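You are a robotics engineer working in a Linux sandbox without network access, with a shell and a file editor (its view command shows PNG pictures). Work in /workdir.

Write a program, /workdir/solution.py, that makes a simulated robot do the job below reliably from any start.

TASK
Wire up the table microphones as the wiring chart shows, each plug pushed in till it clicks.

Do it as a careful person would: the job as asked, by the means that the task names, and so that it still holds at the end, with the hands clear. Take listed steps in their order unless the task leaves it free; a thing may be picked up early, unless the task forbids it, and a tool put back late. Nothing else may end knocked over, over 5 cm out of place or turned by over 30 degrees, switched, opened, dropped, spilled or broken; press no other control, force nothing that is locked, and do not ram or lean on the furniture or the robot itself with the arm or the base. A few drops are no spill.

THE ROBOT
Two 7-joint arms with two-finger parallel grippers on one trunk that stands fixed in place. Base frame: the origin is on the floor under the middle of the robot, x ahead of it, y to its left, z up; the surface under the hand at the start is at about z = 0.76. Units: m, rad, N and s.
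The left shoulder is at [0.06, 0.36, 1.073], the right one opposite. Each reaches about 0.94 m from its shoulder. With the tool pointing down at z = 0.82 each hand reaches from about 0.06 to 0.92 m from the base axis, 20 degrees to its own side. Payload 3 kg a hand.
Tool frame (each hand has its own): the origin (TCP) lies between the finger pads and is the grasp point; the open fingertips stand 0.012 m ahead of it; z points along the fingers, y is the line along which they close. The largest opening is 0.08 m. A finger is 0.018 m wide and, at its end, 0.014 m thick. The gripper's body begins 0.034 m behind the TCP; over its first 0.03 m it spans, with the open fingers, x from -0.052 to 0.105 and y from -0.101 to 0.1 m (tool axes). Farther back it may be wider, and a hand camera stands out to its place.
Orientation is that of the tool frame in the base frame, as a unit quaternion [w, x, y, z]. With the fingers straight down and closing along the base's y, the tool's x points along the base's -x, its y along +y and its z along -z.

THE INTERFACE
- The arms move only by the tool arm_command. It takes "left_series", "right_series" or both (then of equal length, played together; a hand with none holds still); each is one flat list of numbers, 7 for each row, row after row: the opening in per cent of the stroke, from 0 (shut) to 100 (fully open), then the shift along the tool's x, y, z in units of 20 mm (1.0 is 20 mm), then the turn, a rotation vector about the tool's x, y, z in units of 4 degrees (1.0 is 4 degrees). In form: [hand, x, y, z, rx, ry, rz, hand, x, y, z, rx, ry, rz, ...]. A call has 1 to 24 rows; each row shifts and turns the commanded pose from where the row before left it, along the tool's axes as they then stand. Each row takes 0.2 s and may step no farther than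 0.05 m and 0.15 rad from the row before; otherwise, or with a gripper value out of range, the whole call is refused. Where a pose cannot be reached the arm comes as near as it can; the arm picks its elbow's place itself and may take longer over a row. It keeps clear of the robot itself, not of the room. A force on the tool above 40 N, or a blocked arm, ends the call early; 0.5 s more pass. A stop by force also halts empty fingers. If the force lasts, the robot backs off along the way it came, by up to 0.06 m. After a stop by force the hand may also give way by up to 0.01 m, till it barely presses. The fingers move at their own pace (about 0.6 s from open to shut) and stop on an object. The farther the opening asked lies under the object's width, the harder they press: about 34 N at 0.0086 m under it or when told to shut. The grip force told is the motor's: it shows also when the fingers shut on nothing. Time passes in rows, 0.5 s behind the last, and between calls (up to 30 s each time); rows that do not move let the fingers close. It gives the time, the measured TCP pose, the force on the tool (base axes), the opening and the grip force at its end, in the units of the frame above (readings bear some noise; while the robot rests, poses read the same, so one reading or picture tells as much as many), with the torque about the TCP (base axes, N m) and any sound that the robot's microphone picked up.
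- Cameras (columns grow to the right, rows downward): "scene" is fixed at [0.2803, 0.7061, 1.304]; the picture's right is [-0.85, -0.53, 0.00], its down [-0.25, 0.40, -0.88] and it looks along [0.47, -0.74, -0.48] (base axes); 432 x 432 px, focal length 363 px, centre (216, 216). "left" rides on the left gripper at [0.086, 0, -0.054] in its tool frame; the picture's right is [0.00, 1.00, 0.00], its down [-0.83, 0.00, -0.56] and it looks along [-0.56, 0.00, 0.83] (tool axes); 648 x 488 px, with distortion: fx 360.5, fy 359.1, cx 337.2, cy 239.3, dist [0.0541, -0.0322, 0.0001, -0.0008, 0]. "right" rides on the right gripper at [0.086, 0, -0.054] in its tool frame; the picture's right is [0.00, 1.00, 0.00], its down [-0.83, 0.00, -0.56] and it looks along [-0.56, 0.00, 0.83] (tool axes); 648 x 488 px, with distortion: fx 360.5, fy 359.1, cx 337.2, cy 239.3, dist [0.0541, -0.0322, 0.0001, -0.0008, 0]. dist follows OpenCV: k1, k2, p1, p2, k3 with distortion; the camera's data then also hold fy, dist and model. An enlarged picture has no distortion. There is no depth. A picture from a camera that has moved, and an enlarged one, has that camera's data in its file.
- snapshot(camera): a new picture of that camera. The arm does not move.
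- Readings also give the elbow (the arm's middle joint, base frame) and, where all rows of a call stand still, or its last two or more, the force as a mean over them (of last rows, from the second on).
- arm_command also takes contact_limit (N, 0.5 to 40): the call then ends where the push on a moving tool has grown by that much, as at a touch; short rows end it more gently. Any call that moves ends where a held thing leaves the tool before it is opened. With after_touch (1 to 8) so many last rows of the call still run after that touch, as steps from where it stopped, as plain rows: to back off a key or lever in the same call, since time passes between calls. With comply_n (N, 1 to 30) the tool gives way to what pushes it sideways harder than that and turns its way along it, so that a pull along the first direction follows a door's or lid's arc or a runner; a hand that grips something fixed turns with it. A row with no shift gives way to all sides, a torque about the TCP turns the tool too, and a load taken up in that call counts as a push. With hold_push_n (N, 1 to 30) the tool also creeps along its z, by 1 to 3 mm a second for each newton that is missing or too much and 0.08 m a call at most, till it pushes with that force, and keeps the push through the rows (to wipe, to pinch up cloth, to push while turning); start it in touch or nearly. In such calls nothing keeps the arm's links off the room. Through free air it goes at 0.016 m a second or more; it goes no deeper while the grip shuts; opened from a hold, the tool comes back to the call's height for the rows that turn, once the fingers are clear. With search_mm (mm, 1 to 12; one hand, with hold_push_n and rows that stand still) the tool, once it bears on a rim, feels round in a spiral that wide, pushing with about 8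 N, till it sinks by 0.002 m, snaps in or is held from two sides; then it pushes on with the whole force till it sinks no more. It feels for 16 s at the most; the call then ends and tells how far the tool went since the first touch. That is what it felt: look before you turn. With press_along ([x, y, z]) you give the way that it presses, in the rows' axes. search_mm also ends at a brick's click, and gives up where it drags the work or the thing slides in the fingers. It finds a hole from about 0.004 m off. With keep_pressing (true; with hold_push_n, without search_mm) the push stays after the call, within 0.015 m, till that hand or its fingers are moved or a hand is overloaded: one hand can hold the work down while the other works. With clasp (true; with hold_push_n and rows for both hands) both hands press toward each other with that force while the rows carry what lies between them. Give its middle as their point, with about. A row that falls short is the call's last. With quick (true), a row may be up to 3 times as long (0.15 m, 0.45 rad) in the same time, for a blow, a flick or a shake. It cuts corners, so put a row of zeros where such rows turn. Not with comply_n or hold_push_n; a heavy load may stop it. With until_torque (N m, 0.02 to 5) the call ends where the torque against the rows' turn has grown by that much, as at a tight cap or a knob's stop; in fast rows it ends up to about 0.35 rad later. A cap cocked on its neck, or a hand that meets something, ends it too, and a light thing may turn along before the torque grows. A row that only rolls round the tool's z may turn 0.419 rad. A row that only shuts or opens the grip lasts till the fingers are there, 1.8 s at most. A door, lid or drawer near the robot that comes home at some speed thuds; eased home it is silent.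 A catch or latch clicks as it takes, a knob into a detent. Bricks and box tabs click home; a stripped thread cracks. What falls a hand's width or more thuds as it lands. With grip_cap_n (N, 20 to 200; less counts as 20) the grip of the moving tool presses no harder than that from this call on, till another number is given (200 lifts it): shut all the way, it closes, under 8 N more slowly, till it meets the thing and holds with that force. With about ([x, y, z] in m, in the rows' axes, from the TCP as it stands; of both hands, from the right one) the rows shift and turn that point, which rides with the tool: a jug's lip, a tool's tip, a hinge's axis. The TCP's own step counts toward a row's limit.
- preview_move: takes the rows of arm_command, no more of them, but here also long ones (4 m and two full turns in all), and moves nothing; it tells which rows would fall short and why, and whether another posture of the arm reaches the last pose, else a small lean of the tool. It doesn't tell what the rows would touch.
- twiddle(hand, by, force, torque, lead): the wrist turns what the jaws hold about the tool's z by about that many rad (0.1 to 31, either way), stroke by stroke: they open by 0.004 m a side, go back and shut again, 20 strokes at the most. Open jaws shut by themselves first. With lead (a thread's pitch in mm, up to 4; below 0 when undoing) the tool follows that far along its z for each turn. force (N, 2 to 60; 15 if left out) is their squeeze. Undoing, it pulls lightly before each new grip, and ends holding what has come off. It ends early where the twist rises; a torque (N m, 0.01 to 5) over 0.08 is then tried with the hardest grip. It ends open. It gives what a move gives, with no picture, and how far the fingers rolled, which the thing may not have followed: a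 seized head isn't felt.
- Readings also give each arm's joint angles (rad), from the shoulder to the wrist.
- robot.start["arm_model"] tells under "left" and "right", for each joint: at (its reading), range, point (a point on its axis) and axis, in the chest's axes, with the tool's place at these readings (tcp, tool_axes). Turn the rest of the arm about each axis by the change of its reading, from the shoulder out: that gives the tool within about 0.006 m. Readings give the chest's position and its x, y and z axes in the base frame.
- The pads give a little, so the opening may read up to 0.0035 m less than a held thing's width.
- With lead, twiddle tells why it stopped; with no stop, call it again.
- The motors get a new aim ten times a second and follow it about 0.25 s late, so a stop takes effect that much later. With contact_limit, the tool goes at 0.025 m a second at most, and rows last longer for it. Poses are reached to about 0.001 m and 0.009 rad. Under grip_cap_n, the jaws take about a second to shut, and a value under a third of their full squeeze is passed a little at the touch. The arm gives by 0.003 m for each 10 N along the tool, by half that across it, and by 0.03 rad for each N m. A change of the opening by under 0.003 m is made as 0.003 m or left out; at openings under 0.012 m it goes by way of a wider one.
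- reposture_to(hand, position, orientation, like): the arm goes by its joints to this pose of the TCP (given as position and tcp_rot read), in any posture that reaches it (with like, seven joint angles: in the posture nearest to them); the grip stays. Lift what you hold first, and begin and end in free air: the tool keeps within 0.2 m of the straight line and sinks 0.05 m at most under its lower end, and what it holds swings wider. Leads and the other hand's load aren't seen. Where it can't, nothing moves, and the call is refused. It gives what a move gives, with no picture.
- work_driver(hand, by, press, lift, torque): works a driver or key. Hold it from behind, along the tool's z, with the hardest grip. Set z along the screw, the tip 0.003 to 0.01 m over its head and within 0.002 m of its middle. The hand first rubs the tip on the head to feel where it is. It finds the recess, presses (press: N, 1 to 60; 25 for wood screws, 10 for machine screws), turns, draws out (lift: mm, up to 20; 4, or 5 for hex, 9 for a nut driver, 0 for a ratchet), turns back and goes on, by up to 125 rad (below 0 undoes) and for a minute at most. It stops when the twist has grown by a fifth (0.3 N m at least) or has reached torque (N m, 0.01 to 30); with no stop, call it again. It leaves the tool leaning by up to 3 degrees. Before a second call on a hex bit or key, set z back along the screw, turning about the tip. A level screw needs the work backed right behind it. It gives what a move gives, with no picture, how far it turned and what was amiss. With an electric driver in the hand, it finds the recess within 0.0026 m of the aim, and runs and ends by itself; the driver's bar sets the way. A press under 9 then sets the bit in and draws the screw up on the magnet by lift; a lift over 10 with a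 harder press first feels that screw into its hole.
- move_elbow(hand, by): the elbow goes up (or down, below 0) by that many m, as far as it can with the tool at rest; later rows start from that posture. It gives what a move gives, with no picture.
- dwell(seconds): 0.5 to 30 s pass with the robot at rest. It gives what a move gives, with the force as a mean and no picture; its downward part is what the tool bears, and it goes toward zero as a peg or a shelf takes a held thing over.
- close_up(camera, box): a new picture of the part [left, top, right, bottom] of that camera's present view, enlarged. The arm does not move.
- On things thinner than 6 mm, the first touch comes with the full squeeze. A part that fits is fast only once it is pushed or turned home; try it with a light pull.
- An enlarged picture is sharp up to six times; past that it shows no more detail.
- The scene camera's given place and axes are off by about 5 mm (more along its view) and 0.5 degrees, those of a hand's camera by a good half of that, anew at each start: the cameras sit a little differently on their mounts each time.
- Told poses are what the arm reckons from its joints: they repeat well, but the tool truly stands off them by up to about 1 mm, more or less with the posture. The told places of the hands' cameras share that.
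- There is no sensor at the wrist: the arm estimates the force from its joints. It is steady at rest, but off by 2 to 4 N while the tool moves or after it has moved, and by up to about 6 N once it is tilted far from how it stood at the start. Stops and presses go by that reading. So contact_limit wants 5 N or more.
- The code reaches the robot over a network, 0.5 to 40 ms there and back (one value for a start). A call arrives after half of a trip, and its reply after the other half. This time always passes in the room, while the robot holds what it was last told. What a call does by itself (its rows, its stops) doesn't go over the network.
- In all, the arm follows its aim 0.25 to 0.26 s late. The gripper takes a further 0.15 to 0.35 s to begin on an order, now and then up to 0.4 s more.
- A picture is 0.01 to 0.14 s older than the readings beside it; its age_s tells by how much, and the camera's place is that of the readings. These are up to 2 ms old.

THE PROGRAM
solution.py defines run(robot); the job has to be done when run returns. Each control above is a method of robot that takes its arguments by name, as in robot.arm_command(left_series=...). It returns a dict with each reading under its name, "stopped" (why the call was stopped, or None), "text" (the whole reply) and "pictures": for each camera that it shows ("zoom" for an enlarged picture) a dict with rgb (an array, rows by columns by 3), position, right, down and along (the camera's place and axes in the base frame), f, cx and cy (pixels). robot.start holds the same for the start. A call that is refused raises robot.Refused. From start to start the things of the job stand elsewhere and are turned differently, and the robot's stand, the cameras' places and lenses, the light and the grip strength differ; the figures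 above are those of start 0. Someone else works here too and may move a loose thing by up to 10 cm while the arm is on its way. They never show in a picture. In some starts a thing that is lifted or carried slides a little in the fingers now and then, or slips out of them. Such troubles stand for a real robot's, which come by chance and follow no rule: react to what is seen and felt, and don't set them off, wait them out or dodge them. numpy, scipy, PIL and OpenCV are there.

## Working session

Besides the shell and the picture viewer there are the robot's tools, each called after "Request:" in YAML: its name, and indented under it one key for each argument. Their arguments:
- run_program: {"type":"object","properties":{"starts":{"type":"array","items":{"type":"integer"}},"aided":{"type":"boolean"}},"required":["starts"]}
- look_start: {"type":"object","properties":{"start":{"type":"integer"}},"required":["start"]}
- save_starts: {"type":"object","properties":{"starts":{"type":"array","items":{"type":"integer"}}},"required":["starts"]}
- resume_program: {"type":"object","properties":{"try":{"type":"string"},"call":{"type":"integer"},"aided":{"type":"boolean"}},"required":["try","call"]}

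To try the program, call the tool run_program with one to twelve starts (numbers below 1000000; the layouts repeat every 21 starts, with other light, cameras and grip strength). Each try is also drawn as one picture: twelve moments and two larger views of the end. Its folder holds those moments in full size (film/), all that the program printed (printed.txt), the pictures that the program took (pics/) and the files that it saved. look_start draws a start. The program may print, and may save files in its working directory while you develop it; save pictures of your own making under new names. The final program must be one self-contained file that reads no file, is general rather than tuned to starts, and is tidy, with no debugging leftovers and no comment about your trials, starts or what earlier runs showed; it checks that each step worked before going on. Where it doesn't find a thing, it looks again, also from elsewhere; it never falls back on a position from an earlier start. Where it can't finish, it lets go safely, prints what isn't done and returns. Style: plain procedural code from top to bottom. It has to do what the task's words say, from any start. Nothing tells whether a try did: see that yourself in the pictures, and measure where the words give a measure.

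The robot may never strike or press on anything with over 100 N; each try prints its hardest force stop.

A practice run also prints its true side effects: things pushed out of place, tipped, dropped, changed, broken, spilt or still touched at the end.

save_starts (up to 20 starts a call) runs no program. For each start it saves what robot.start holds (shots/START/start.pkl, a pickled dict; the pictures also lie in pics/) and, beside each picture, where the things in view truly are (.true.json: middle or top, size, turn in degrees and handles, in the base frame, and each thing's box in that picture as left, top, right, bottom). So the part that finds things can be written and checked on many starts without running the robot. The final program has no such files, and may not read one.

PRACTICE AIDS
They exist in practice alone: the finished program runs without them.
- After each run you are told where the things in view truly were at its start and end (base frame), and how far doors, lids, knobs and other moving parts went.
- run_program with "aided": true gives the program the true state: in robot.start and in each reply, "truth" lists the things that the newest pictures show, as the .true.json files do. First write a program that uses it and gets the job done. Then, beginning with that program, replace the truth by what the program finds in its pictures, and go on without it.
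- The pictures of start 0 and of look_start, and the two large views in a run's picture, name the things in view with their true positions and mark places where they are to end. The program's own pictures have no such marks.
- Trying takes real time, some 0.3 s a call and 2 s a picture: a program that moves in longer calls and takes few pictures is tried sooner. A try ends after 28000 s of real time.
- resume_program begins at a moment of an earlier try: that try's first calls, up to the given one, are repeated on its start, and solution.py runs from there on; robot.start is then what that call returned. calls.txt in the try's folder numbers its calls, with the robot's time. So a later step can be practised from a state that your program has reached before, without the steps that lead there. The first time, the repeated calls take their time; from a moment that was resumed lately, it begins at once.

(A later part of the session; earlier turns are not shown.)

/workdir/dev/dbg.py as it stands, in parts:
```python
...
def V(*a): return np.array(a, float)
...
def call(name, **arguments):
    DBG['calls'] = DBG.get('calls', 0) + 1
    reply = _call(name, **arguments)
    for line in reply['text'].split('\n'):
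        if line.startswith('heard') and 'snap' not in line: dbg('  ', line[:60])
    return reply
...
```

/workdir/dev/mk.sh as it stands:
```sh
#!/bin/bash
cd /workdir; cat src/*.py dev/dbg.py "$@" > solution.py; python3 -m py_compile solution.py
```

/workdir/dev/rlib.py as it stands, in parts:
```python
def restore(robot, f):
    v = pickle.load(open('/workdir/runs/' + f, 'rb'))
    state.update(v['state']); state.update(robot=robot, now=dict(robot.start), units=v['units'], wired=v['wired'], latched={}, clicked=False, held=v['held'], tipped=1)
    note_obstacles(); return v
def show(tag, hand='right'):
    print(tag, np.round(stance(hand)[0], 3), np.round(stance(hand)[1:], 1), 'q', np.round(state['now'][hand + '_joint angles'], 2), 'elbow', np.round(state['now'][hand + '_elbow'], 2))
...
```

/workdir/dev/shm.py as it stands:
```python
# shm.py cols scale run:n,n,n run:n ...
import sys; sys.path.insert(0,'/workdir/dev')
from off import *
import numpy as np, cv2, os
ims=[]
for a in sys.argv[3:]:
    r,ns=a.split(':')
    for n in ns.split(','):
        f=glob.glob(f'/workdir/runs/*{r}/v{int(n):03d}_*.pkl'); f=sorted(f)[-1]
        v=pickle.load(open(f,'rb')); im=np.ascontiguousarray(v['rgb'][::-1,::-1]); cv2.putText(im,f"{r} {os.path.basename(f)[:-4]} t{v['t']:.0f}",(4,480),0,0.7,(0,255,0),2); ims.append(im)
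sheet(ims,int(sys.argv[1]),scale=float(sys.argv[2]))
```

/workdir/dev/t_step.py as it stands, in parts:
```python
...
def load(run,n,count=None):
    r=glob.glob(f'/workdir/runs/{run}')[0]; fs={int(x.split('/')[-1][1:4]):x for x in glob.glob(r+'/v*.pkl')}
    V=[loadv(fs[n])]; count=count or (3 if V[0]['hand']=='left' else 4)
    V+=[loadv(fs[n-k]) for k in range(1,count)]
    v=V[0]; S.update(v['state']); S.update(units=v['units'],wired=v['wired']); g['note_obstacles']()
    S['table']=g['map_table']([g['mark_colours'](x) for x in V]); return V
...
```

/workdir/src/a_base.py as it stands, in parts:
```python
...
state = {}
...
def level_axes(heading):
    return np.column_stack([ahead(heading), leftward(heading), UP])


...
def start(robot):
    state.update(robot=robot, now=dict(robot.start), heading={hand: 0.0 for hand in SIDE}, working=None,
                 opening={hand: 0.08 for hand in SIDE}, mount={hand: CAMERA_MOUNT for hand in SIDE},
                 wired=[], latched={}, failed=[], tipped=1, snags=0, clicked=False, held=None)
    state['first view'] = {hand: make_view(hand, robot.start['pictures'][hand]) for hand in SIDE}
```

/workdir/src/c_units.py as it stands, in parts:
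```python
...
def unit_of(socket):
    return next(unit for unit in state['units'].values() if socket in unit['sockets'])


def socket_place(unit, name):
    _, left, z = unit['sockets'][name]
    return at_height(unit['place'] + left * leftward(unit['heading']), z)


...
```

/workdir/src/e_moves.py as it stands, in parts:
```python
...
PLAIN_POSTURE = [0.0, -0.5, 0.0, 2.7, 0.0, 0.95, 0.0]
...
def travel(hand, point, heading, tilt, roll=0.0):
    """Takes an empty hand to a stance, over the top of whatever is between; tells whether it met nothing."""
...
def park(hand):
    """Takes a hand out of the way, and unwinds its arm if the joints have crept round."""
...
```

```bash
cd /workdir; python3 dev/maps2.py 2 0.9 057_start114:84,94,99,107,115,123; awk '/\|99\|/{p=1} /\|133\|/{p=0} p' runs/057_start114/log.txt | cut -c1-200
```

```text
[697|99|c493] SCAN ['seat 3 OUT', 'seat 4 IN'] ['seat 4 IN'] 0 0 [[4, 32, 0]]
[697|99|c493]  STEP S3 OUT R10 c8 @0.73,-0.35,27 of [[8.5, 'g_up'], [14.2, 'rake'], [15.0, 'plug']]
[705|100|c495]   socket seat 3 OUT right moved [2.6, 0.856] turned -0.75
[707|101|c497]   hover right blue fit 0.519 [-2.0, 0.538] -0.0289
[716|101|c501]   gripped 0.0164 [-1.9, -0.0, 12.6] [[0.722, -0.353, 0.779], 26.2, 9.8, -0.508] [0.1, -1.1, 4.2]
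[717|101|c502]   carry way 0 0.0169
[723|102|c508]    stopped right stopped in row 6 (right hand): the force on the tool changed by as much as was asked; the commanded pose now lies on the row's line, as far along as t [[0.788, -0.415, 
[723|102|c508]    touch -0.235 0 0 [-8.1, 1.5, 7.7] False
[728|102|c513]   LAY DOWN
[728|102|c513]   carry way 0 0.0178
[744|107|c528] SCAN ['seat 3 OUT', 'seat 4 IN'] ['seat 4 IN'] 0 0 [[6, 30, 0]]
[744|107|c528]  STEP S3 OUT R10 c10 @0.73,-0.35,27 of [[9.7, 'g_up'], [10.8, 'rake'], [16.2, 'plug']]
[752|108|c530]   socket seat 3 OUT right moved [-4.0, -1.6] turned 3.0
[754|109|c532]   hover right blue fit 0.68 [-2.7, -0.302] -1.6
[765|109|c538]   gripped 0.0156 [-2.0, 0.0, 13.4] [[0.727, -0.358, 0.779], 25.3, 10.0, 0.216] [3.5, 1.2, -2.2]
[766|109|c539]   carry way 0 0.0173
[772|110|c545]    stopped right stopped in row 5 (right hand): the force on the tool changed by as much as was asked; the commanded pose now lies on the row's line, as far along as t [[0.781, -0.421, 
[772|110|c545]    touch -3.6 0 0 [-8.4, 0.9, 5.6] False
[777|110|c550]   LAY DOWN
[777|110|c550]   carry way 0 0.0164
[794|115|c565] SCAN ['seat 3 OUT', 'seat 4 IN'] ['seat 4 IN'] 0 0 [[7, 29, 0]]
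[794|115|c565]  STEP S3 OUT R20 c10 @0.73,-0.35,27 of [[9.6, 'g_up'], [15.4, 'rake'], [16.4, 'plug']]
[801|116|c567]   socket seat 3 OUT right moved [-12.0, 6.1] turned -2.2
[803|117|c569]   hover right blue fit 0.618 [-2.7, -0.77] -3.5
[807|117|c572]   gripped 0.0152 [-0.168, 0.0, 14.7] [[0.727, -0.357, 0.78], 23.3, 19.9, 0.127] [-1.1, 0.5, 0.4]
[808|117|c573]   carry way 0 0.0199
[814|118|c579]    stopped right stopped in row 10 (right hand): the force on the tool changed by as much as was asked; the commanded pose now lies on the row's line, as far along as  [[0.772, -0.412, 
[814|118|c579]    touch 0.506 0 0 [-3.4, 1.2, 3.6] False
[820|118|c584]    stopped right stopped in row 10 (right hand): the force on the tool changed by as much as was asked; the commanded pose now lies on the row's line, as far along as  [[0.773, -0.413, 
[820|118|c584]    touch 0.879 0 -1.0 [-4.6, 0.7, 3.1] False
[824|118|c587]    stopped right stopped in row 10 (right hand): the force on the tool changed by as much as was asked; the commanded pose now lies on the row's line, as far along as  [[0.773, -0.412, 
[824|118|c587]    touch 1.2 0 1.0 [-3.5, 0.7, 1.9] False
[830|118|c592]    stopped right stopped in row 9 (right hand): the force on the tool changed by as much as was asked; the commanded pose now lies on the row's line, as far along as t [[0.772, -0.411, 
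[830|118|c592]    touch 0.66 1.0 0 [-3.8, -1.3, 5.1] False
[836|118|c597]    stopped right stopped in row 10 (right hand): the force on the tool changed by as much as was asked; the commanded pose now lies on the row's line, as far along as  [[0.773, -0.413, 
[836|118|c597]    touch 1.3 -1.0 0 [-5.3, 1.6, 2.9] False
[841|118|c602]    stopped right stopped in row 7 (right hand): the force on the tool changed by as much as was asked; the commanded pose now lies on the row's line, as far along as t [[0.77, -0.414, 0
[841|118|c602]    touch -1.4 0 -2.3 [-3.6, -0.1, 3.7] False
[847|118|c607]    stopped right stopped in row 11 (right hand): the force on the tool changed by as much as was asked; the commanded pose now lies on the row's line, as far along as  [[0.773, -0.412, 
[847|118|c607]    touch 1.7 0 2.3 [-2.5, 0.4, 3.1] False
[850|118|c609]   LAY DOWN
[850|118|c609]   carry way 0 0.0183
[866|123|c624] SCAN ['seat 3 OUT', 'seat 4 IN'] ['seat 4 IN'] 0 0 [[4, 32, 0]]
[866|123|c624]  STEP S3 OUT R20 c9 @0.74,-0.35,28 of [[8.5, 'g_up'], [14.5, 'rake'], [14.8, 'plug']]
[877|125|c630]   FOLLOW seat 3 OUT [[0.0273, -0.03, 0.0]]
[879|126|c632]   socket seat 3 OUT right moved [-1.4, 0.093] turned 18.2
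[882|127|c634]   hover right blue fit 0.63 [-4.1, 0.486] -0.093
[888|127|c640]   gripped 0.0152 [-0.188, -0.0, 14.1] [[0.73, -0.348, 0.78], 28.4, 20.0, 0.047] [-0.7, -1.3, 0.3]
[889|127|c641]   carry way 0 0.0023
[891|127|c642]    stopped right stopped in row 8 (right hand): the force on the tool passed its limit at 92 N (the readings are from after the stop); the commanded pose is now the me [[0.789, -0.456, 
[891|127|c642]   LAY DOWN
[891|127|c642]   carry way 0 0.0013
[907|132|c657] SCAN ['seat 3 OUT', 'seat 4 IN'] ['seat 4 IN'] 0 0 [[4, 32, 0]]
[907|132|c657]  STEP S3 OUT R10 c9 @0.74,-0.35,33 of [[8.7, 'g_up'], [14.8, 'rake'], [15.0, 'plug']]
```

View /workdir/v/a.png

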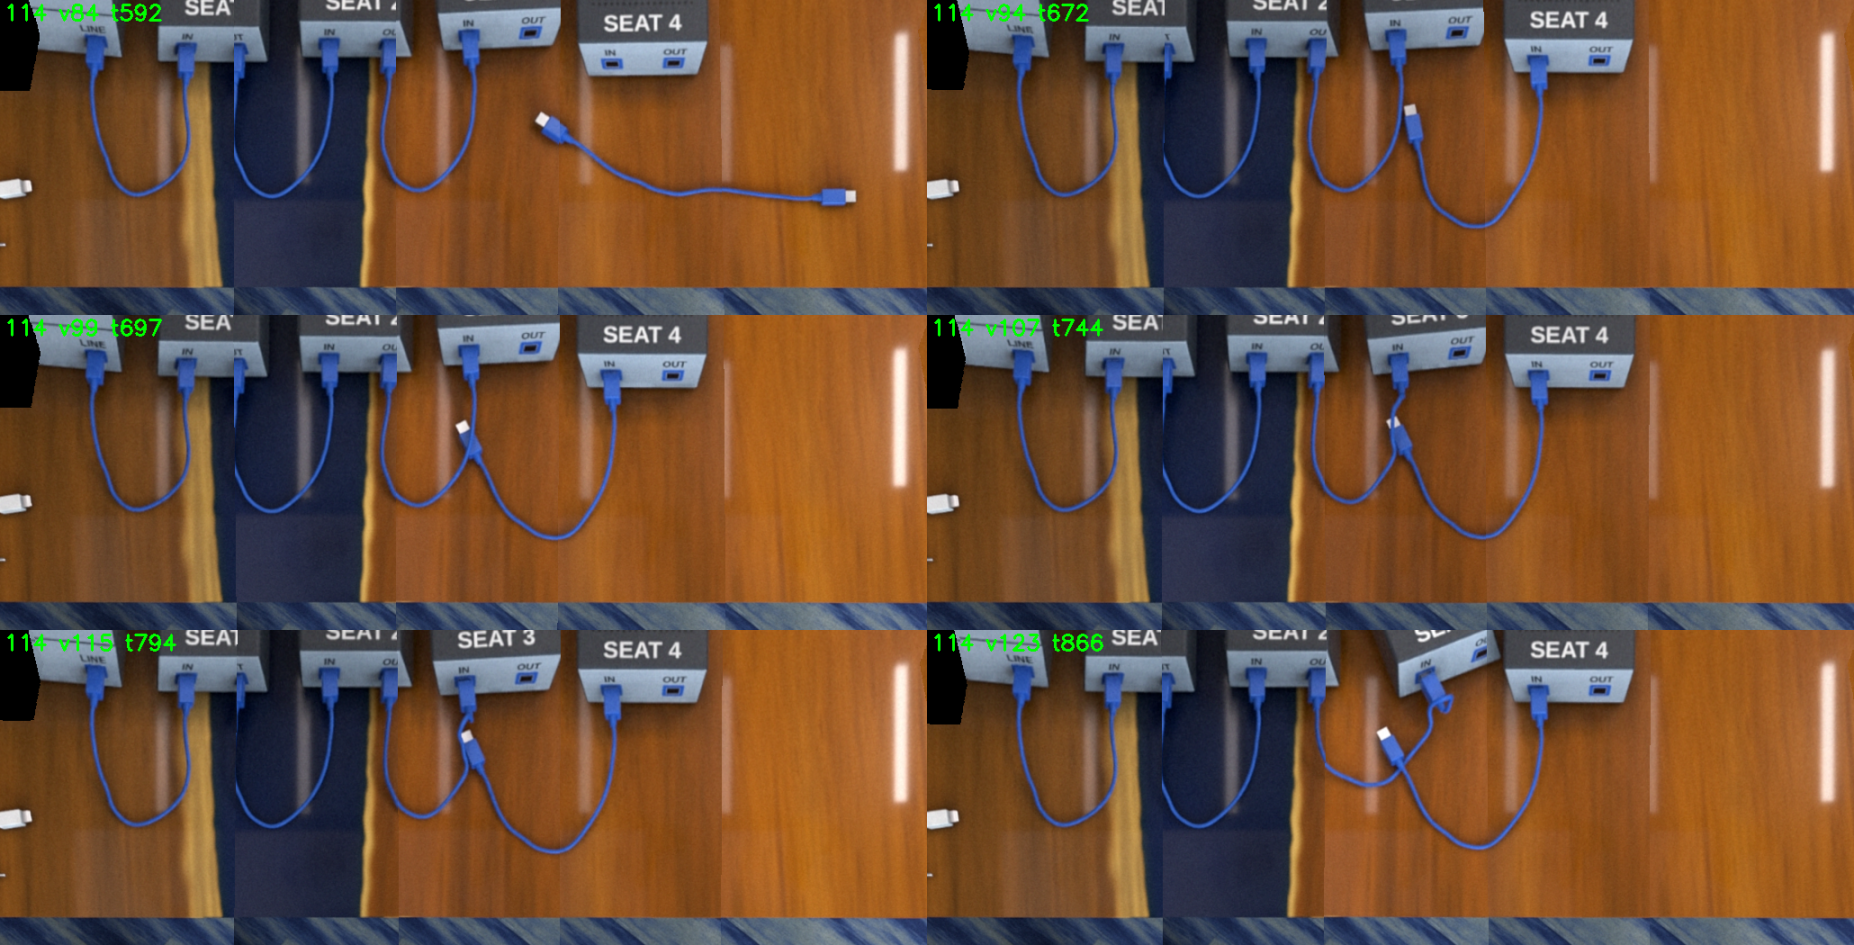

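```bash
cd /workdir; grep "STEP" runs/057_start114/log.txt | sed -n '11,13p' | cut -c1-200; awk '/\|28\|/{p=1} /\|34\|/{p=0} p' runs/057_start118/log.txt | cut -c1-260 | head -12; python3 dev/maps2.py 2 0.9 057_start118:22,28 057_start123:11,23 057_start143:18,22; grep -h "STEP" runs/057_start143/log.txt | sed -n '1,6p' | cut -c1-200
```

```text
[514|74|c357]  STEP S3 IN R20 c0 @0.61,-0.48,-102 of [[0.4, 'g_up']]
[592|84|c418]  STEP S4 IN R20 c9 @0.65,-0.76,-87 of [[9.3, 'g_up'], [9.5, 'rake'], [9.6, 'lead'], [16.9, 'rake']]
[672|94|c479]  STEP rake c6 R 0.63,-0.38 > 0.66,-0.42 of [[6.3, 'rake'], [8.4, 'g_up'], [14.3, 'plug']]
[201|28|c120] SCAN ['control LINE', 'seat 1 IN'] ['control LINE'] 2 2 [[5, 31, 0], [3, 33, 0], [3, 33, 0]]
[201|28|c120]  STEP S1 IN L30b c4 @0.60,-0.16,-93 of [[3.9, 'g_up']]
[207|28|c121]    stopped left stopped in row 12 (left hand): the force on the tool passed its limit at 73 N (the readings are from after the stop); the commanded pose is now the me [[0.755, 0.0145, 0.88], 0.981, 22.3, 2.6]
[210|29|c124]   socket seat 1 IN left moved [-0.761, -0.262] turned 0.75
[215|30|c126]   hover left blue fit 0.516 [-2.2, 2.6] 1.2
[219|30|c130]   gripped 0.0149 [-7.6, 0.0, 16.5] [[0.6, -0.147, 0.777], -91.9, 29.8, 0.0097] [-1.8, -2.5, -0.6]
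[221|30|c131]   carry way 0 0.0177
[230|31|c137]    stopped left stopped in row 14 (left hand): the force on the tool changed by as much as was asked; the commanded pose now lies on the row's line, as far along as t [[0.766, 0.0161, 0.795], 0.251, 29.9, 0.052]
[230|31|c137]    touch 6.8 0 0 [3.1, -2.7, -0.8] False
[236|31|c141]   UNWIND left [0.654, -0.731, -0.744, 2.8, -0.56, 1.0, 0.374]
[243|32|c144]   side right fit 0.491 -1.2 0.0067 -0.197
[243|32|c144]    squeeze inner -0.106
[23|8|c18]  STEP hoist white c12 0.61,0.46,82 L20 > 0.64,0.60,90 of [[12.0, 'lead'], [13.5, 'lead']]
[62|13|c42]  STEP hoist red c15 0.62,0.17,-102 L20 > 0.62,0.35,-90 of [[15.0, 'lead']]
[103|18|c66]  STEP rake c15 L 0.72,0.27 > 0.61,0.23 of [[15.1, 'rake'], [20.5, 'rake'], [23.9, 'lead']]
[129|22|c79]  STEP LINE L30 c18 @0.60,0.29,97 of [[17.9, 'g_up'], [19.6, 'lead'], [21.2, 'rake'], [22.4, 'rake']]
[173|30|c110]  STEP rake c15 L 0.72,0.08 > 0.64,-0.00 of [[14.8, 'rake'], [20.9, 'lead'], [21.3, 'g_up'], [21.3, 'rake']]
[200|34|c123]  STEP LINE L30 c6 @0.60,0.24,90 of [[6.5, 'g_up'], [8.8, 'g_up'], [15.8, 'rake'], [18.7, 'rake'], [22.4, 'lead']]
```

View /workdir/v/a.png

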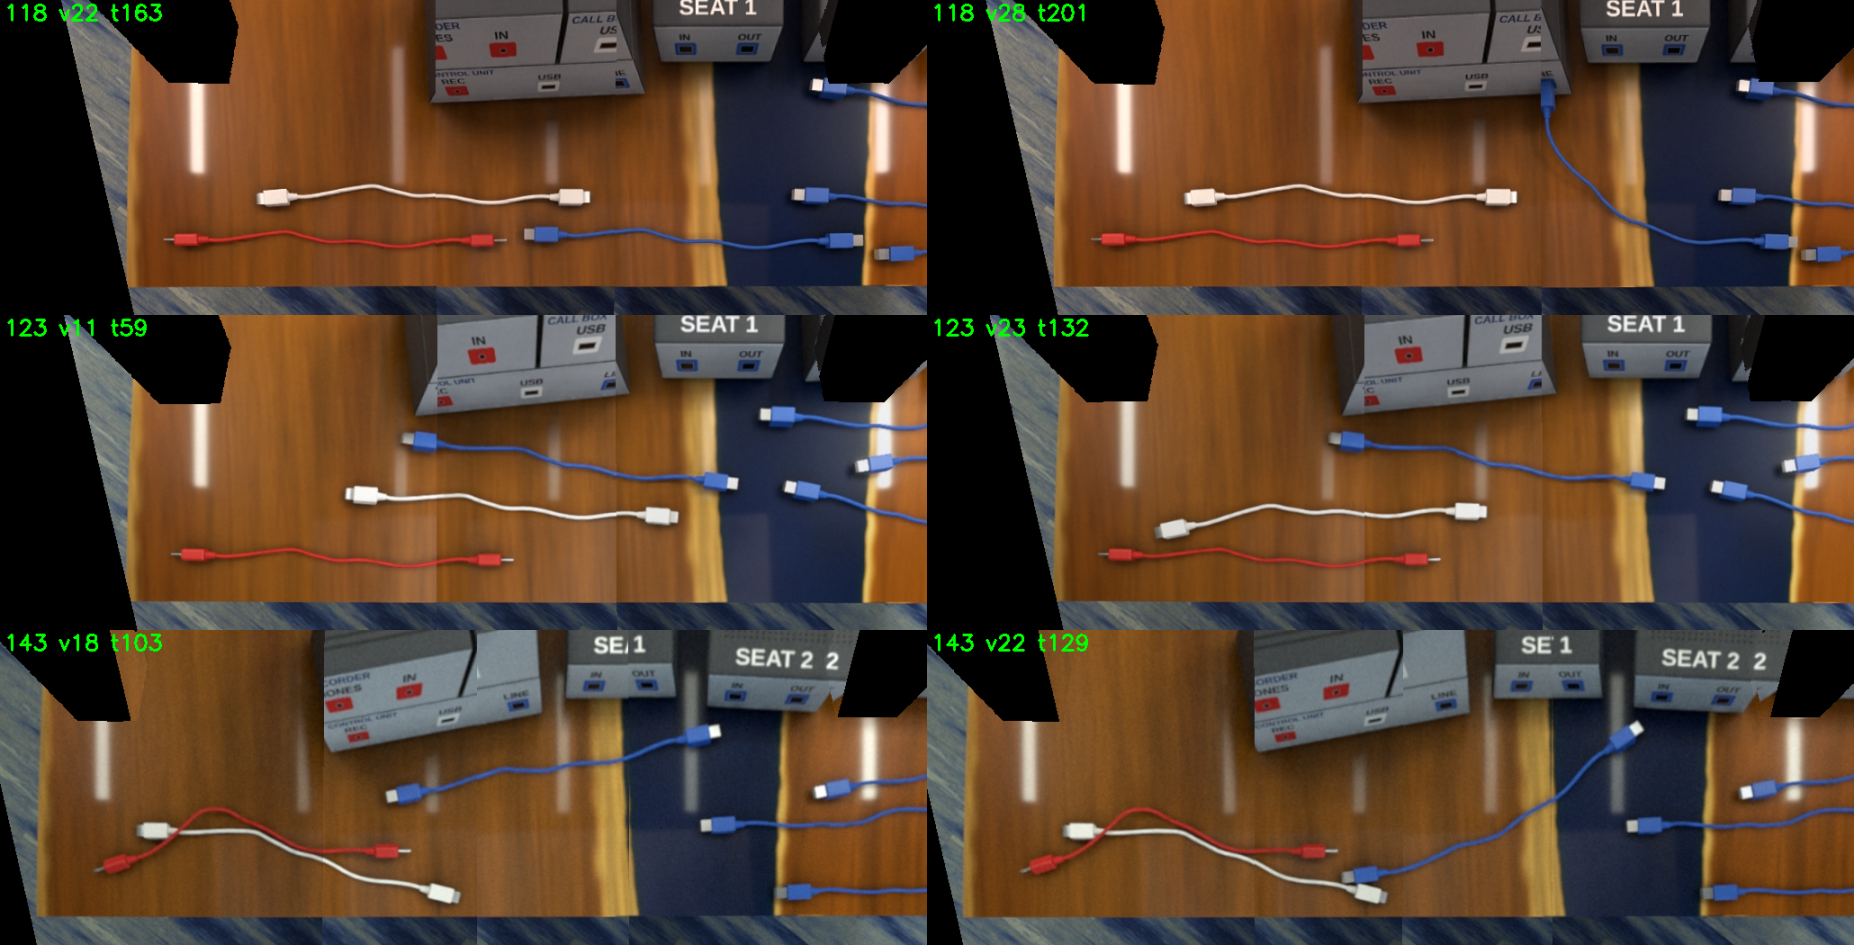

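```bash
cd /workdir; awk '/\|187\|/{p=1} /\|205\|/{p=0} p' runs/057_start143/log.txt | cut -c1-220; grep -c UNWIND runs/057_start*/log.txt; grep UNWIND runs/057_start143/log.txt | cut -c1-120;  python3 dev/shm.py 3 0.8 057_start143:188,189,190,191,206,207; python3 - <<'E'
import pickle,numpy as np
from scipy.spatial.transform import Rotation
for n in ('189_hover','190_hover','191_hover'):
    v=pickle.load(open(f'/workdir/runs/057_start143/v{n}.pkl','rb')); print(v['tool'][0], Rotation.from_matrix(v['tool'][1]).as_euler('ZXY',degrees=True), v['state']['heading'])
E
```

```text
[1004|187|c763] SCAN ['control REC', 'recorder IN'] ['control REC'] 0 0 [[5, 31, 0]]
[1004|187|c763]  STEP recorder IN L20 c1 @0.59,0.62,97 of [[0.7, 'g_up']]
[1007|189|c767]   socket recorder IN left moved [-1.2, 0.395] turned 0.0
[1009|190|c769]   hover left red fit 0.368 [-2.4, 2.6] 5.7
[1013|190|c772]   landed 69.6
[1017|191|c777]   hover left red fit 0.503 [0.789, -4.9] -11.7
[1020|191|c779]   landed 65.4
[1024|192|c784]   hover left red fit 0.497 [-0.143, 1.0] 0.416
[1026|192|c786]   landed 68.8
[1032|196|c797] SCAN ['control REC', 'recorder IN'] ['control REC'] 0 0 []
[1045|204|c814] SCAN ['control REC', 'recorder IN'] ['control REC'] 0 0 [[31, 23, 0]]
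[1045|204|c814]  STEP recorder IN L10 c4 @0.59,0.63,94 of [[4.4, 'g_up']]
[1050|206|c819]   socket recorder IN left moved [1.7, 0.152] turned 0.0
[1052|207|c821]   hover left red fit 0.535 [-0.589, -10.2] -3.3
[1056|207|c824]   landed 84.7
[1060|208|c829]   hover left red fit 0.527 [-0.318, 0.064] -0.0288
[1063|208|c832]   landed 72.2
[1067|209|c837]   hover left red fit 0.522 [-0.068, -0.138] 0.536
[1070|209|c840]   landed 68.2
[1077|213|c851] SCAN ['control REC', 'recorder IN'] ['control REC'] 0 0 []
[1091|221|c868] SCAN ['control REC', 'recorder IN'] ['control REC'] 0 0 [[29, 25, 0]]
[1091|221|c868]  STEP rake c7 L 0.61,0.52 > 0.65,0.54 of [[7.3, 'rake'], [8.7, 'g_up'], [14.6, 'plug']]
[1095|221|c869]   UNWIND right [0.681, -0.749, -0.764, 2.8, -0.581, 1.0, 0.389]
[1104|221|c873]    stopped left stopped in row 9 (left hand): the force on the tool changed by as much as was asked; the commanded pose now lies on the row's line, as far along as th [[0.636, 0.531, 0.778], -0.166, 20.0,
[1110|225|c882] SCAN ['control REC', 'recorder IN'] ['control REC'] 0 0 []
[1121|233|c899] SCAN ['control REC', 'recorder IN'] ['control REC'] 0 0 []
[1134|241|c916] SCAN ['control REC', 'recorder IN'] ['control REC'] 0 0 [[5, 67, 0]]
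[1134|241|c916]  STEP recorder IN L10 c4 @0.58,0.61,106 of [[4.1, 'g_up']]
[1138|243|c922]   FOLLOW recorder IN [[0.0022, -0.0009, 0.0]]
[1140|244|c924]   socket recorder IN left moved [-2.1, 0.593] turned 0.0
[1141|245|c926]   hover left red fit 0.0 [7.6, -0.857] -0.457
[1144|249|c934] SCAN ['control REC', 'recorder IN'] ['control REC'] 0 0 []
[1156|257|c951] SCAN ['control REC', 'recorder IN'] ['control REC'] 0 0 []
[1170|265|c968] SCAN ['control REC', 'recorder IN'] ['control REC'] 0 0 [[71, 1, 0]]
[1170|265|c968]  STEP recorder IN L20 c6 @0.63,0.53,93 of [[6.3, 'g_up']]
[1172|266|c970]   socket recorder IN left moved [-0.346, -0.14] turned 0.0
[1173|267|c972]   hover left red fit 0.221 [-10.8, -4.7] 13.2
[1177|271|c980] SCAN ['control REC', 'recorder IN'] ['control REC'] 0 0 []
[1189|279|c997] SCAN ['control REC', 'recorder IN'] ['control REC'] 0 0 [[49, 5, 0]]
[1189|279|c997]  STEP recorder IN L20 c1 @0.61,0.55,127 of [[0.6, 'g_up']]
[1194|280|c1000]   socket recorder IN left moved [2.9, 0.407] turned -0.25
[1196|281|c1002]   hover left red fit 0.263 [9.8, 0.653] 13.9
[1210|289|c1020] SCAN ['control USB', 'call box USB'] ['control USB'] 0 0 []
[1222|297|c1037] SCAN ['control USB', 'call box USB'] ['control USB'] 0 0 [[43, 6, 0]]
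[1222|297|c1037]  STEP rake c5 L 0.65,0.24 > 0.64,0.29 of [[4.7, 'rake'], [7.5, 'g_up'], [13.2, 'plug']]
[1239|301|c1050] SCAN ['control USB', 'call box USB'] ['control USB'] 0 0 []
[1252|309|c1067] SCAN ['control USB', 'call box USB'] ['control USB'] 0 0 [[34, 20, 0]]
[1252|309|c1067]  STEP rake c9 L 0.70,0.24 > 0.67,0.33 of [[8.6, 'rake'], [8.9, 'g_up'], [17.2, 'plug']]
[1270|313|c1080] SCAN ['control USB', 'call box USB'] ['control USB'] 0 0 []
[1283|321|c1097] SCAN ['control USB', 'call box USB'] ['control USB'] 0 0 []
[1298|329|c1114] SCAN ['control USB', 'call box USB'] ['control USB'] 0 0 []
[1305|333|c1122] SCAN ['control REC', 'recorder IN'] ['control REC'] 0 0 []
[1318|341|c1139] SCAN ['control REC', 'recorder IN'] ['control REC'] 0 0 []
[1331|349|c1156] SCAN ['control REC', 'recorder IN'] ['control REC'] 0 0 [[14, 0, 0]]
[1331|349|c1156]  STEP move c15 0.55,0.59,148 L10t > 0.72,0.56,73 of [[15.0, 'plug'], [15.9, 'rake']]
[1334|350|c1158]   hover left red fit 0.0 [4.3, 1.6] 9.8
[1338|354|c1166] SCAN ['control REC', 'recorder IN'] ['control REC'] 0 0 []
[1351|362|c1183] SCAN ['control REC', 'recorder IN'] ['control REC'] 0 0 []
[1364|370|c1200] SCAN ['control REC', 'recorder IN'] ['control REC'] 0 0 [[59, 13, 0]]
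[1364|370|c1200]  STEP recorder IN L10 c8 @0.64,0.52,-47 of [[8.1, 'g_up'], [10.1, 'rake'], [12.9, 'plug']]
[1368|371|c1202]   socket recorder IN left moved [-1.6, -1.0] turned 0.5
[1370|372|c1204]   hover left red fit 0.261 [-2.3, 12.9] -4.6
[1373|376|c1212] SCAN ['control REC', 'recorder IN'] ['control REC'] 0 0 []
[1384|384|c1229] SCAN ['control REC', 'recorder IN'] ['control REC'] 0 0 []
[1397|392|c1246] SCAN ['control REC', 'recorder IN'] ['control REC'] 0 0 [[62, 10, 0]]
[1397|392|c1246]  STEP recorder IN L20 c1 @0.63,0.54,116 of [[0.8, 'g_up']]
[1399|393|c1248]   socket recorder IN left moved [-0.092, 1.0] turned 0.0
[1401|394|c1250]   hover left red fit 0.229 [-3.8, -14.0] -4.0
[1404|398|c1258] SCAN ['control REC', 'recorder IN'] ['control REC'] 0 0 [[25, 11, 0]]
[1404|398|c1258]  STEP recorder IN L20 c0 @0.59,0.58,127 of [[0.3, 'g_up']]
[1409|400|c1264]   FOLLOW recorder IN [[0.0011, -0.0009, 0.0]]
[1410|401|c1266]   socket recorder IN left moved [-2.7, 0.48] turned -0.25
[1412|402|c1268]   hover left red fit 0.127 [15.4, -2.2] -8.0
[1415|406|c1276] SCAN ['control REC', 'recorder IN'] ['control REC'] 0 0 []
[1427|414|c1293] SCAN ['control REC', 'recorder IN'] ['control REC'] 0 0 []
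[1441|422|c1310] SCAN ['control REC', 'recorder IN'] ['control REC'] 0 0 [[53, 19, 0]]
[1441|422|c1310]  STEP recorder IN L10 c4 @0.62,0.55,126 of [[4.2, 'g_up']]
[1443|423|c1312]   socket recorder IN left moved [1.8, -0.381] turned 0.0
[1445|424|c1314]   hover left red fit 0.246 [1.0, 8.9] 4.7
[1448|428|c1322] SCAN ['control REC', 'recorder IN'] ['control REC'] 0 0 []
[1462|436|c1339] SCAN ['control REC', 'recorder IN'] ['control REC'] 0 0 []
[1475|444|c1356] SCAN ['control REC', 'recorder IN'] ['control REC'] 0 0 [[50, 22, 0]]
[1475|444|c1356]  STEP rake c6 L 0.59,0.55 > 0.62,0.59 of [[5.8, 'rake'], [8.4, 'g_up'], [13.0, 'plug']]
[1489|448|c1368] SCAN ['control REC', 'recorder IN'] ['control REC'] 0 0 [[14, 22, 0]]
[1489|448|c1368]  STEP recorder IN L20 c0 @0.60,0.63,102 of [[0.3, 'g_up']]
[1492|449|c1370]   socket recorder IN left moved [-1.9, 0.299] turned 0.0
[1494|450|c1372]   hover left red fit 0.454 [-0.221, -1.1] -8.1
[1498|450|c1375]   landed 65.8
[1502|451|c1380]   hover left red fit 0.476 [-0.387, 0.743] 0.526
[1504|451|c1382]   landed 69.1
[1509|452|c1387]   hover left red fit 0.479 [-0.123, -0.218] 0.317
[1511|452|c1389]   landed 76.1
[1517|456|c1400] SCAN ['control REC', 'recorder IN'] ['control REC'] 0 0 []
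[1529|464|c1417] SCAN ['control REC', 'recorder IN'] ['control REC'] 0 0 [[34, 20, 0]]
[1529|464|c1417]  STEP recorder IN L10 c4 @0.61,0.64,96 of [[4.4, 'g_up']]
[1535|466|c1422]   socket recorder IN left moved [0.07, -0.089] turned 0.0
[1536|467|c1424]   hover left red fit 0.527 [-1.1, -9.7] -1.5
[1540|467|c1427]   landed 94.5
[1544|468|c1432]   hover left red fit 0.524 [-0.198, -0.351] -0.116
[1548|468|c1435]   landed 85.5
[1551|469|c1440]   hover left red fit 0.513 [-0.153, -0.36] -0.165
[1555|469|c1443]   landed 75.7
[1561|473|c1454] SCAN ['control REC', 'recorder IN'] ['control REC'] 0 0 [[35, 1, 0]]
[1561|473|c1454]  STEP rake c7 L 0.60,0.57 > 0.65,0.59 of [[6.7, 'rake'], [13.9, 'plug'], [14.6, 'g_up']]
[1584|481|c1476] SCAN ['control USB', 'call box USB'] ['control USB'] 0 0 []
[1597|489|c1493] SCAN ['control USB', 'call box USB'] ['control USB'] 0 0 [[42, 5, 0]]
[1597|489|c1493]  STEP rake c5 L 0.63,0.24 > 0.62,0.29 of [[4.7, 'rake'], [7.5, 'g_up'], [13.2, 'plug']]
[1617|493|c1506] SCAN ['control USB', 'call box USB'] ['control USB'] 0 0 []
[1629|501|c1523] SCAN ['control USB', 'call box USB'] ['control USB'] 0 0 []
[1644|509|c1540] SCAN ['control USB', 'call box USB'] ['control USB'] 0 0 []
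[1651|513|c1548] SCAN ['control REC', 'recorder IN'] ['control REC'] 0 0 []
[1663|521|c1565] SCAN ['control REC', 'recorder IN'] ['control REC'] 0 0 []
[1676|529|c1582] SCAN ['control REC', 'recorder IN'] ['control REC'] 0 0 [[27, 0, 0]]
[1676|529|c1582]  STEP rake c9 L 0.70,0.57 > 0.65,0.59 of [[9.1, 'rake'], [11.1, 'g_up'], [15.0, 'plug']]
[1688|533|c1594] SCAN ['control REC', 'recorder IN'] ['control REC'] 0 0 []
[1700|541|c1611] SCAN ['control REC', 'recorder IN'] ['control REC'] 0 0 []
[1712|549|c1628] SCAN ['control REC', 'recorder IN'] ['control REC'] 0 0 [[37, 21, 0]]
[1712|549|c1628]  STEP recorder IN L20 c1 @0.62,0.57,128 of [[0.7, 'g_up']]
[1714|550|c1630]   socket recorder IN left moved [1.1, -1.1] turned 0.0
[1716|551|c1632]   hover left red fit 0.242 [13.1, -3.2] -3.5
[1719|555|c1640] SCAN ['control REC', 'recorder IN'] ['control REC'] 0 0 [[6, 30, 0]]
[1719|555|c1640]  STEP rake c7 L 0.60,0.60 > 0.65,0.61 of [[7.0, 'rake'], [9.5, 'g_up'], [13.3, 'plug']]
[1731|559|c1652] SCAN ['control REC', 'recorder IN'] ['control REC'] 0 0 [[4, 32, 0]]
[1731|559|c1652]  STEP rake c8 L 0.61,0.55 > 0.66,0.57 of [[8.1, 'rake'], [8.8, 'g_up'], [15.7, 'plug']]
[1741|563|c1664] SCAN ['control REC', 'recorder IN'] ['control REC'] 0 0 [[7, 29, 0]]
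[1741|563|c1664]  STEP recorder IN L30b c6 @0.61,0.63,100 of [[6.0, 'g_up']]
[1743|564|c1666]   socket recorder IN left moved [-0.839, 1.1] turned 0.0
[1745|565|c1668]   hover left red fit 0.482 [-0.839, 3.2] -5.7
[1750|565|c1671]   landed 67.0
[1754|566|c1676]   hover left red fit 0.48 [-0.307, -0.751] -0.225
[1757|566|c1678]   landed 65.9
[1761|567|c1683]   hover left red fit 0.473 [0.312, 0.487] -0.15
[1763|567|c1685]   landed 70.8
[1770|571|c1696] SCAN ['control REC', 'recorder IN'] ['control REC'] 0 0 []
[1782|579|c1713] SCAN ['control REC', 'recorder IN'] ['control REC'] 0 0 [[28, 26, 0]]
[1782|579|c1713]  STEP rake c9 L 0.66,0.51 > 0.61,0.51 of [[8.6, 'rake'], [9.2, 'g_up'], [15.5, 'plug']]
[1797|583|c1726] SCAN ['control REC', 'recorder IN'] ['control REC'] 0 0 [[5, 31, 0]]
[1797|583|c1726]  STEP rake c10 L 0.62,0.54 > 0.67,0.57 of [[9.9, 'rake'], [12.4, 'g_up'], [20.0, 'plug']]
[1808|587|c1738] SCAN ['control REC', 'recorder IN'] ['control REC'] 0 0 [[5, 31, 0]]
[1808|587|c1738]  STEP rake c10 L 0.63,0.51 > 0.68,0.53 of [[10.5, 'rake'], [13.9, 'g_up'], [20.4, 'plug']]
[1818|591|c1750] SCAN ['control REC', 'recorder IN'] ['control REC'] 0 0 [[15, 21, 0]]
[1818|591|c1750]  STEP recorder IN L20 c0 @0.61,0.61,103 of [[0.4, 'g_up']]
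[1820|592|c1752]   socket recorder IN left moved [-0.157, 0.225] turned 0.0
[1822|593|c1754]   hover left red fit 0.262 [-6.5, 9.8] -12.1
[1826|597|c1762] SCAN ['control REC', 'recorder IN'] ['control REC'] 0 0 [[4, 32, 0]]
[1826|597|c1762]  STEP rake c12 L 0.63,0.49 > 0.70,0.48 of [[11.8, 'rake'], [12.6, 'g_up'], [21.2, 'plug']]
[1839|601|c1774] SCAN ['control REC', 'recorder IN'] ['control REC'] 0 0 []
[1851|609|c1791] SCAN ['control REC', 'recorder IN'] ['control REC'] 0 0 []
[1864|617|c1808] SCAN ['control REC', 'recorder IN'] ['control REC'] 0 0 [[7, 0, 0]]
[1864|617|c1808]  STEP rake c20 L 0.63,0.52 > 0.70,0.54 of [[19.6, 'rake'], [21.9, 'g_up'], [31.9, 'plug']]
[1874|621|c1820] SCAN ['control REC', 'recorder IN'] ['control REC'] 0 0 []
[1886|629|c1837] SCAN ['control REC', 'recorder IN'] ['control REC'] 0 0 []
[1899|633|c1848] END ['call box USB', 'recorder IN']
runs/057_start105/log.txt:3
runs/057_start106/log.txt:2
runs/057_start109/log.txt:2
runs/057_start114/log.txt:2
runs/057_start118/log.txt:3
runs/057_start123/log.txt:2
runs/057_start143/log.txt:3
runs/057_start153/log.txt:4
[315|46|c210]   UNWIND left [0.62, -0.705, -0.709, 2.8, -0.518, 0.991, 0.339]
[511|72|c355]   UNWIND right [0.857, -0.857, -0.923, 2.8, -0.731, 1.1, 0.508]
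[1095|221|c869]   UNWIND right [0.681, -0.749, -0.764, 2.8, -0.581, 1.0, 0.389]Traceback (most recent call last):
  File "<stdin>", line 4, in <module>
FileNotFoundError: [Errno 2] No such file or directory: '/workdir/runs/057_start143/v189_hover.pkl'
```

View /workdir/v/a.png

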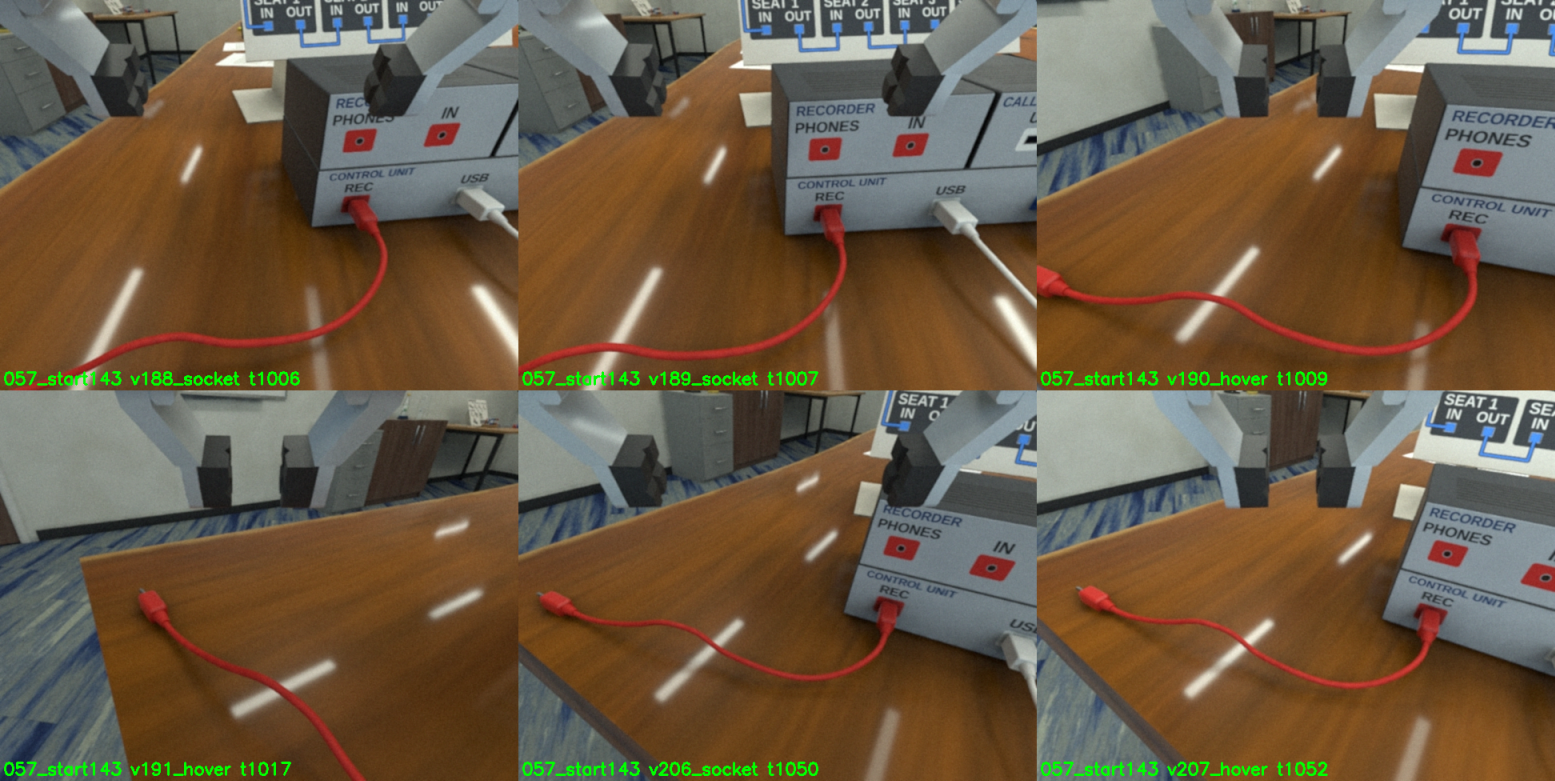

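```bash
cd /workdir; cat > dev/r23.py <<'E'

def run(robot):
    v = restore(robot, '057_start143/v187_over.pkl'); state['snags'] = 0
    show('start', 'left'); print(robot.start['text'][:600])
    print([ (j['range']) for j in robot.start.get('arm_model', {}).get('left', {}).get('joints', [])])
    unit = unit_of('recorder IN')
    travel('left', socket_place(unit, 'recorder IN') + level_axes(unit['heading']) @ [-0.05, 0, 0.07], unit['heading'], 20)
    show('socket', 'left'); print([l for l in state['now']['text'].split('\n') if not l.startswith(('right', 'chest', 'left_'))])
    travel('left', V(0.59, 0.62, 0.83), 97, 20)
    show('hover', 'left'); print([l for l in state['now']['text'].split('\n') if not l.startswith(('right', 'chest', 'left_'))])
    park('left'); show('parked', 'left')
    call('reposture_to', hand='left', position=state['now']['left_position'], orientation=state['now']['left_tcp_rot'], like=PLAIN_POSTURE)
    show('unwound', 'left')
    travel('left', V(0.59, 0.62, 0.83), 97, 20)
    show('hover', 'left'); print([l for l in state['now']['text'].split('\n') if not l.startswith(('right', 'chest', 'left_'))])
E
dev/mk.sh dev/rlib.py dev/r23.py; python3 -c "
import pickle; s=pickle.load(open('/workdir/shots/0/start.pkl','rb')); m=s['arm_model']['left']; print(m.keys() if isinstance(m,dict) else type(m)); print(str(m)[:1500])"
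```

```text
dict_keys(['at', 'range', 'point', 'axis', 'slides', 'tcp', 'tool_axes'])
{'at': [0.32638, -0.22864, 0.11868, 2.20854, 0.02932, 1.16099, 0.42953], 'range': [[-2.86234, 2.86234], [-1.72788, 1.72788], [-2.86234, 2.86234], [0.10472, 3.03687], [-2.86234, 2.86234], [-0.57596, 3.12414], [-3.64774, 2.07694]], 'point': [[0.06, 0.36, 0.0], [0.06, 0.36, 0.0], [-0.0078, 0.383, 0.3078], [0.0646, 0.3481, 0.3263], [0.4135, 0.1853, 0.2487], [0.4135, 0.1853, 0.2487], [0.4934, 0.1486, 0.1417]], 'axis': [[0.0, 0.0, -1.0], [0.3206, 0.9472, 0.0], [0.2147, -0.0727, -0.974], [0.4276, 0.9036, 0.0268], [-0.8333, 0.3825, 0.3991], [0.4171, 0.9089, -0.0001], [0.0006, -0.0002, 1.0]], 'slides': [False, False, False, False, False, False, False], 'tcp': [0.4933, 0.1487, 0.0417], 'tool_axes': [[-1.0, 0.0008, 0.0006], [0.0008, 1.0, 0.0002], [-0.0006, 0.0002, -1.0]]}
```

Request:
resume_program:
  try: "057_start143"
  call: 763

```text
start 143: the program ran to its end; ended at 1018 s after 5 calls; force stops 3, the hardest at 40 N; side effects: none; picture: runs/060_start143/film.png
truly, at the start (base frame, m): red audio lead middle [0.581, 0.177, 0.764]; red audio plug middle [0.571, 0.339, 0.767], turned 10.0 degrees; red audio plug middle [0.578, 0.013, 0.766], turned -177.0 degrees; white usb lead middle [0.601, 0.295, 0.764]; white usb plug middle [0.61, 0.455, 0.766], turned -7.0 degrees; white usb plug middle [0.643, 0.146, 0.767], turned -147.0 degrees; blue network lead middle [0.718, 0.165, 0.763]; blue network plug middle [0.686, 0.327, 0.766], turned 11.0 degrees; blue network plug middle [0.749, 0.004, 0.766], turned -169.0 degrees; blue network lead middle [0.586, -0.268, 0.763]; blue network plug middle [0.577, -0.103, 0.766], turned 3.0 degrees; blue network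 plug middle [0.594, -0.432, 0.766], turned -177.0 degrees; blue network lead middle [0.66, -0.185, 0.763]; blue network plug middle [0.651, -0.021, 0.766], turned 3.0 degrees; blue network plug middle [0.668, -0.349, 0.766], turned -177.0 degrees; blue network lead middle [0.721, -0.307, 0.763]
truly, at the end (base frame, m): red audio lead middle [0.63, 0.47, 0.776]; red audio plug middle [0.588, 0.624, 0.766], turned -159.0 degrees; red audio plug middle [0.729, 0.376, 0.784], turned -55.0 degrees; white usb lead middle [0.596, 0.254, 0.754]; white usb plug middle [0.745, 0.282, 0.784], turned -79.0 degrees; white usb plug middle [0.515, 0.237, 0.646], turned 115.0 degrees; blue network lead middle [0.687, 0.142, 0.773]; blue network plug middle [0.763, 0.199, 0.784], turned -80.0 degrees; blue network plug middle [0.787, 0.122, 0.784], turned -88.0 degrees; blue network lead middle [0.693, -0.301, 0.773]; blue network plug middle [0.785, -0.259, 0.784], turned -94.0 degrees; blue network plug middle [0.774, -0.36, 0.784], turned -87.0 degrees; blue network lead middle [0.694, 0.025, 0.773]; blue network plug middle [0.786, 0.059, 0.784], turned -93.0 degrees; blue network plug middle [0.777, -0.032, 0.784], turned -92.0 degrees; blue network lead middle [0.692, -0.141, 0.773]
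start [0.61  0.535 0.903] [ 0.4 20.4  1.4] q [-0.69  0.6   0.48  1.7   2.82 -0.58 -3.22] elbow [0.27 0.48 1.29]
taken
[]
socket [0.643 0.454 0.904] [ 4.3 21.2  1.2] q [-0.36  0.59  0.3   1.65  2.84 -0.57 -2.99] elbow [0.29 0.42 1.29]
['t: 1006.0', 'left hand out of reach, approached as far as the arm can: row 3 (row 3: joint 5, 6 at its end (1 is at the shoulder); short by 0.03 m and 0.035 rad)', "left joints allow a turn about the tool's z of: [0.698, -5.061]", 'stops so far: 3, the hardest at 40 N']
hover [0.627 0.499 0.901] [29.3 21.2  0.4] q [-0.22  0.57  0.08  1.67  2.81 -0.58 -2.54] elbow [0.3  0.4  1.29]
['t: 1007.4', 'left hand out of reach, approached as far as the arm can: row 4 (row 4: joint 5, 6 at its end (1 is at the shoulder); short by 0.007 m and 0.07 rad)', "left joints allow a turn about the tool's z of: [1.047, -4.538]", 'stops so far: 3, the hardest at 40 N']
parked [0.593 0.481 0.914] [24.8 19.3  0.4] q [-0.28  0.46  0.16  1.81  2.83 -0.57 -2.62] elbow [0.27 0.41 1.32]
unwound [0.593 0.481 0.914] [24.6 19.4  0.5] q [-0.63  0.18  0.36  2.43 -0.52  0.24  0.63] elbow [0.18 0.41 1.37]
hover [0.59  0.619 0.83 ] [97.2 19.9 -0.1] q [-0.44  0.49  0.03  2.09 -0.68  0.56  1.86] elbow [0.26 0.45 1.31]
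['t: 1018.5', "left joints allow a turn about the tool's z of: [5.76, -1.396]", 'stops so far: 3, the hardest at 40 N']
```

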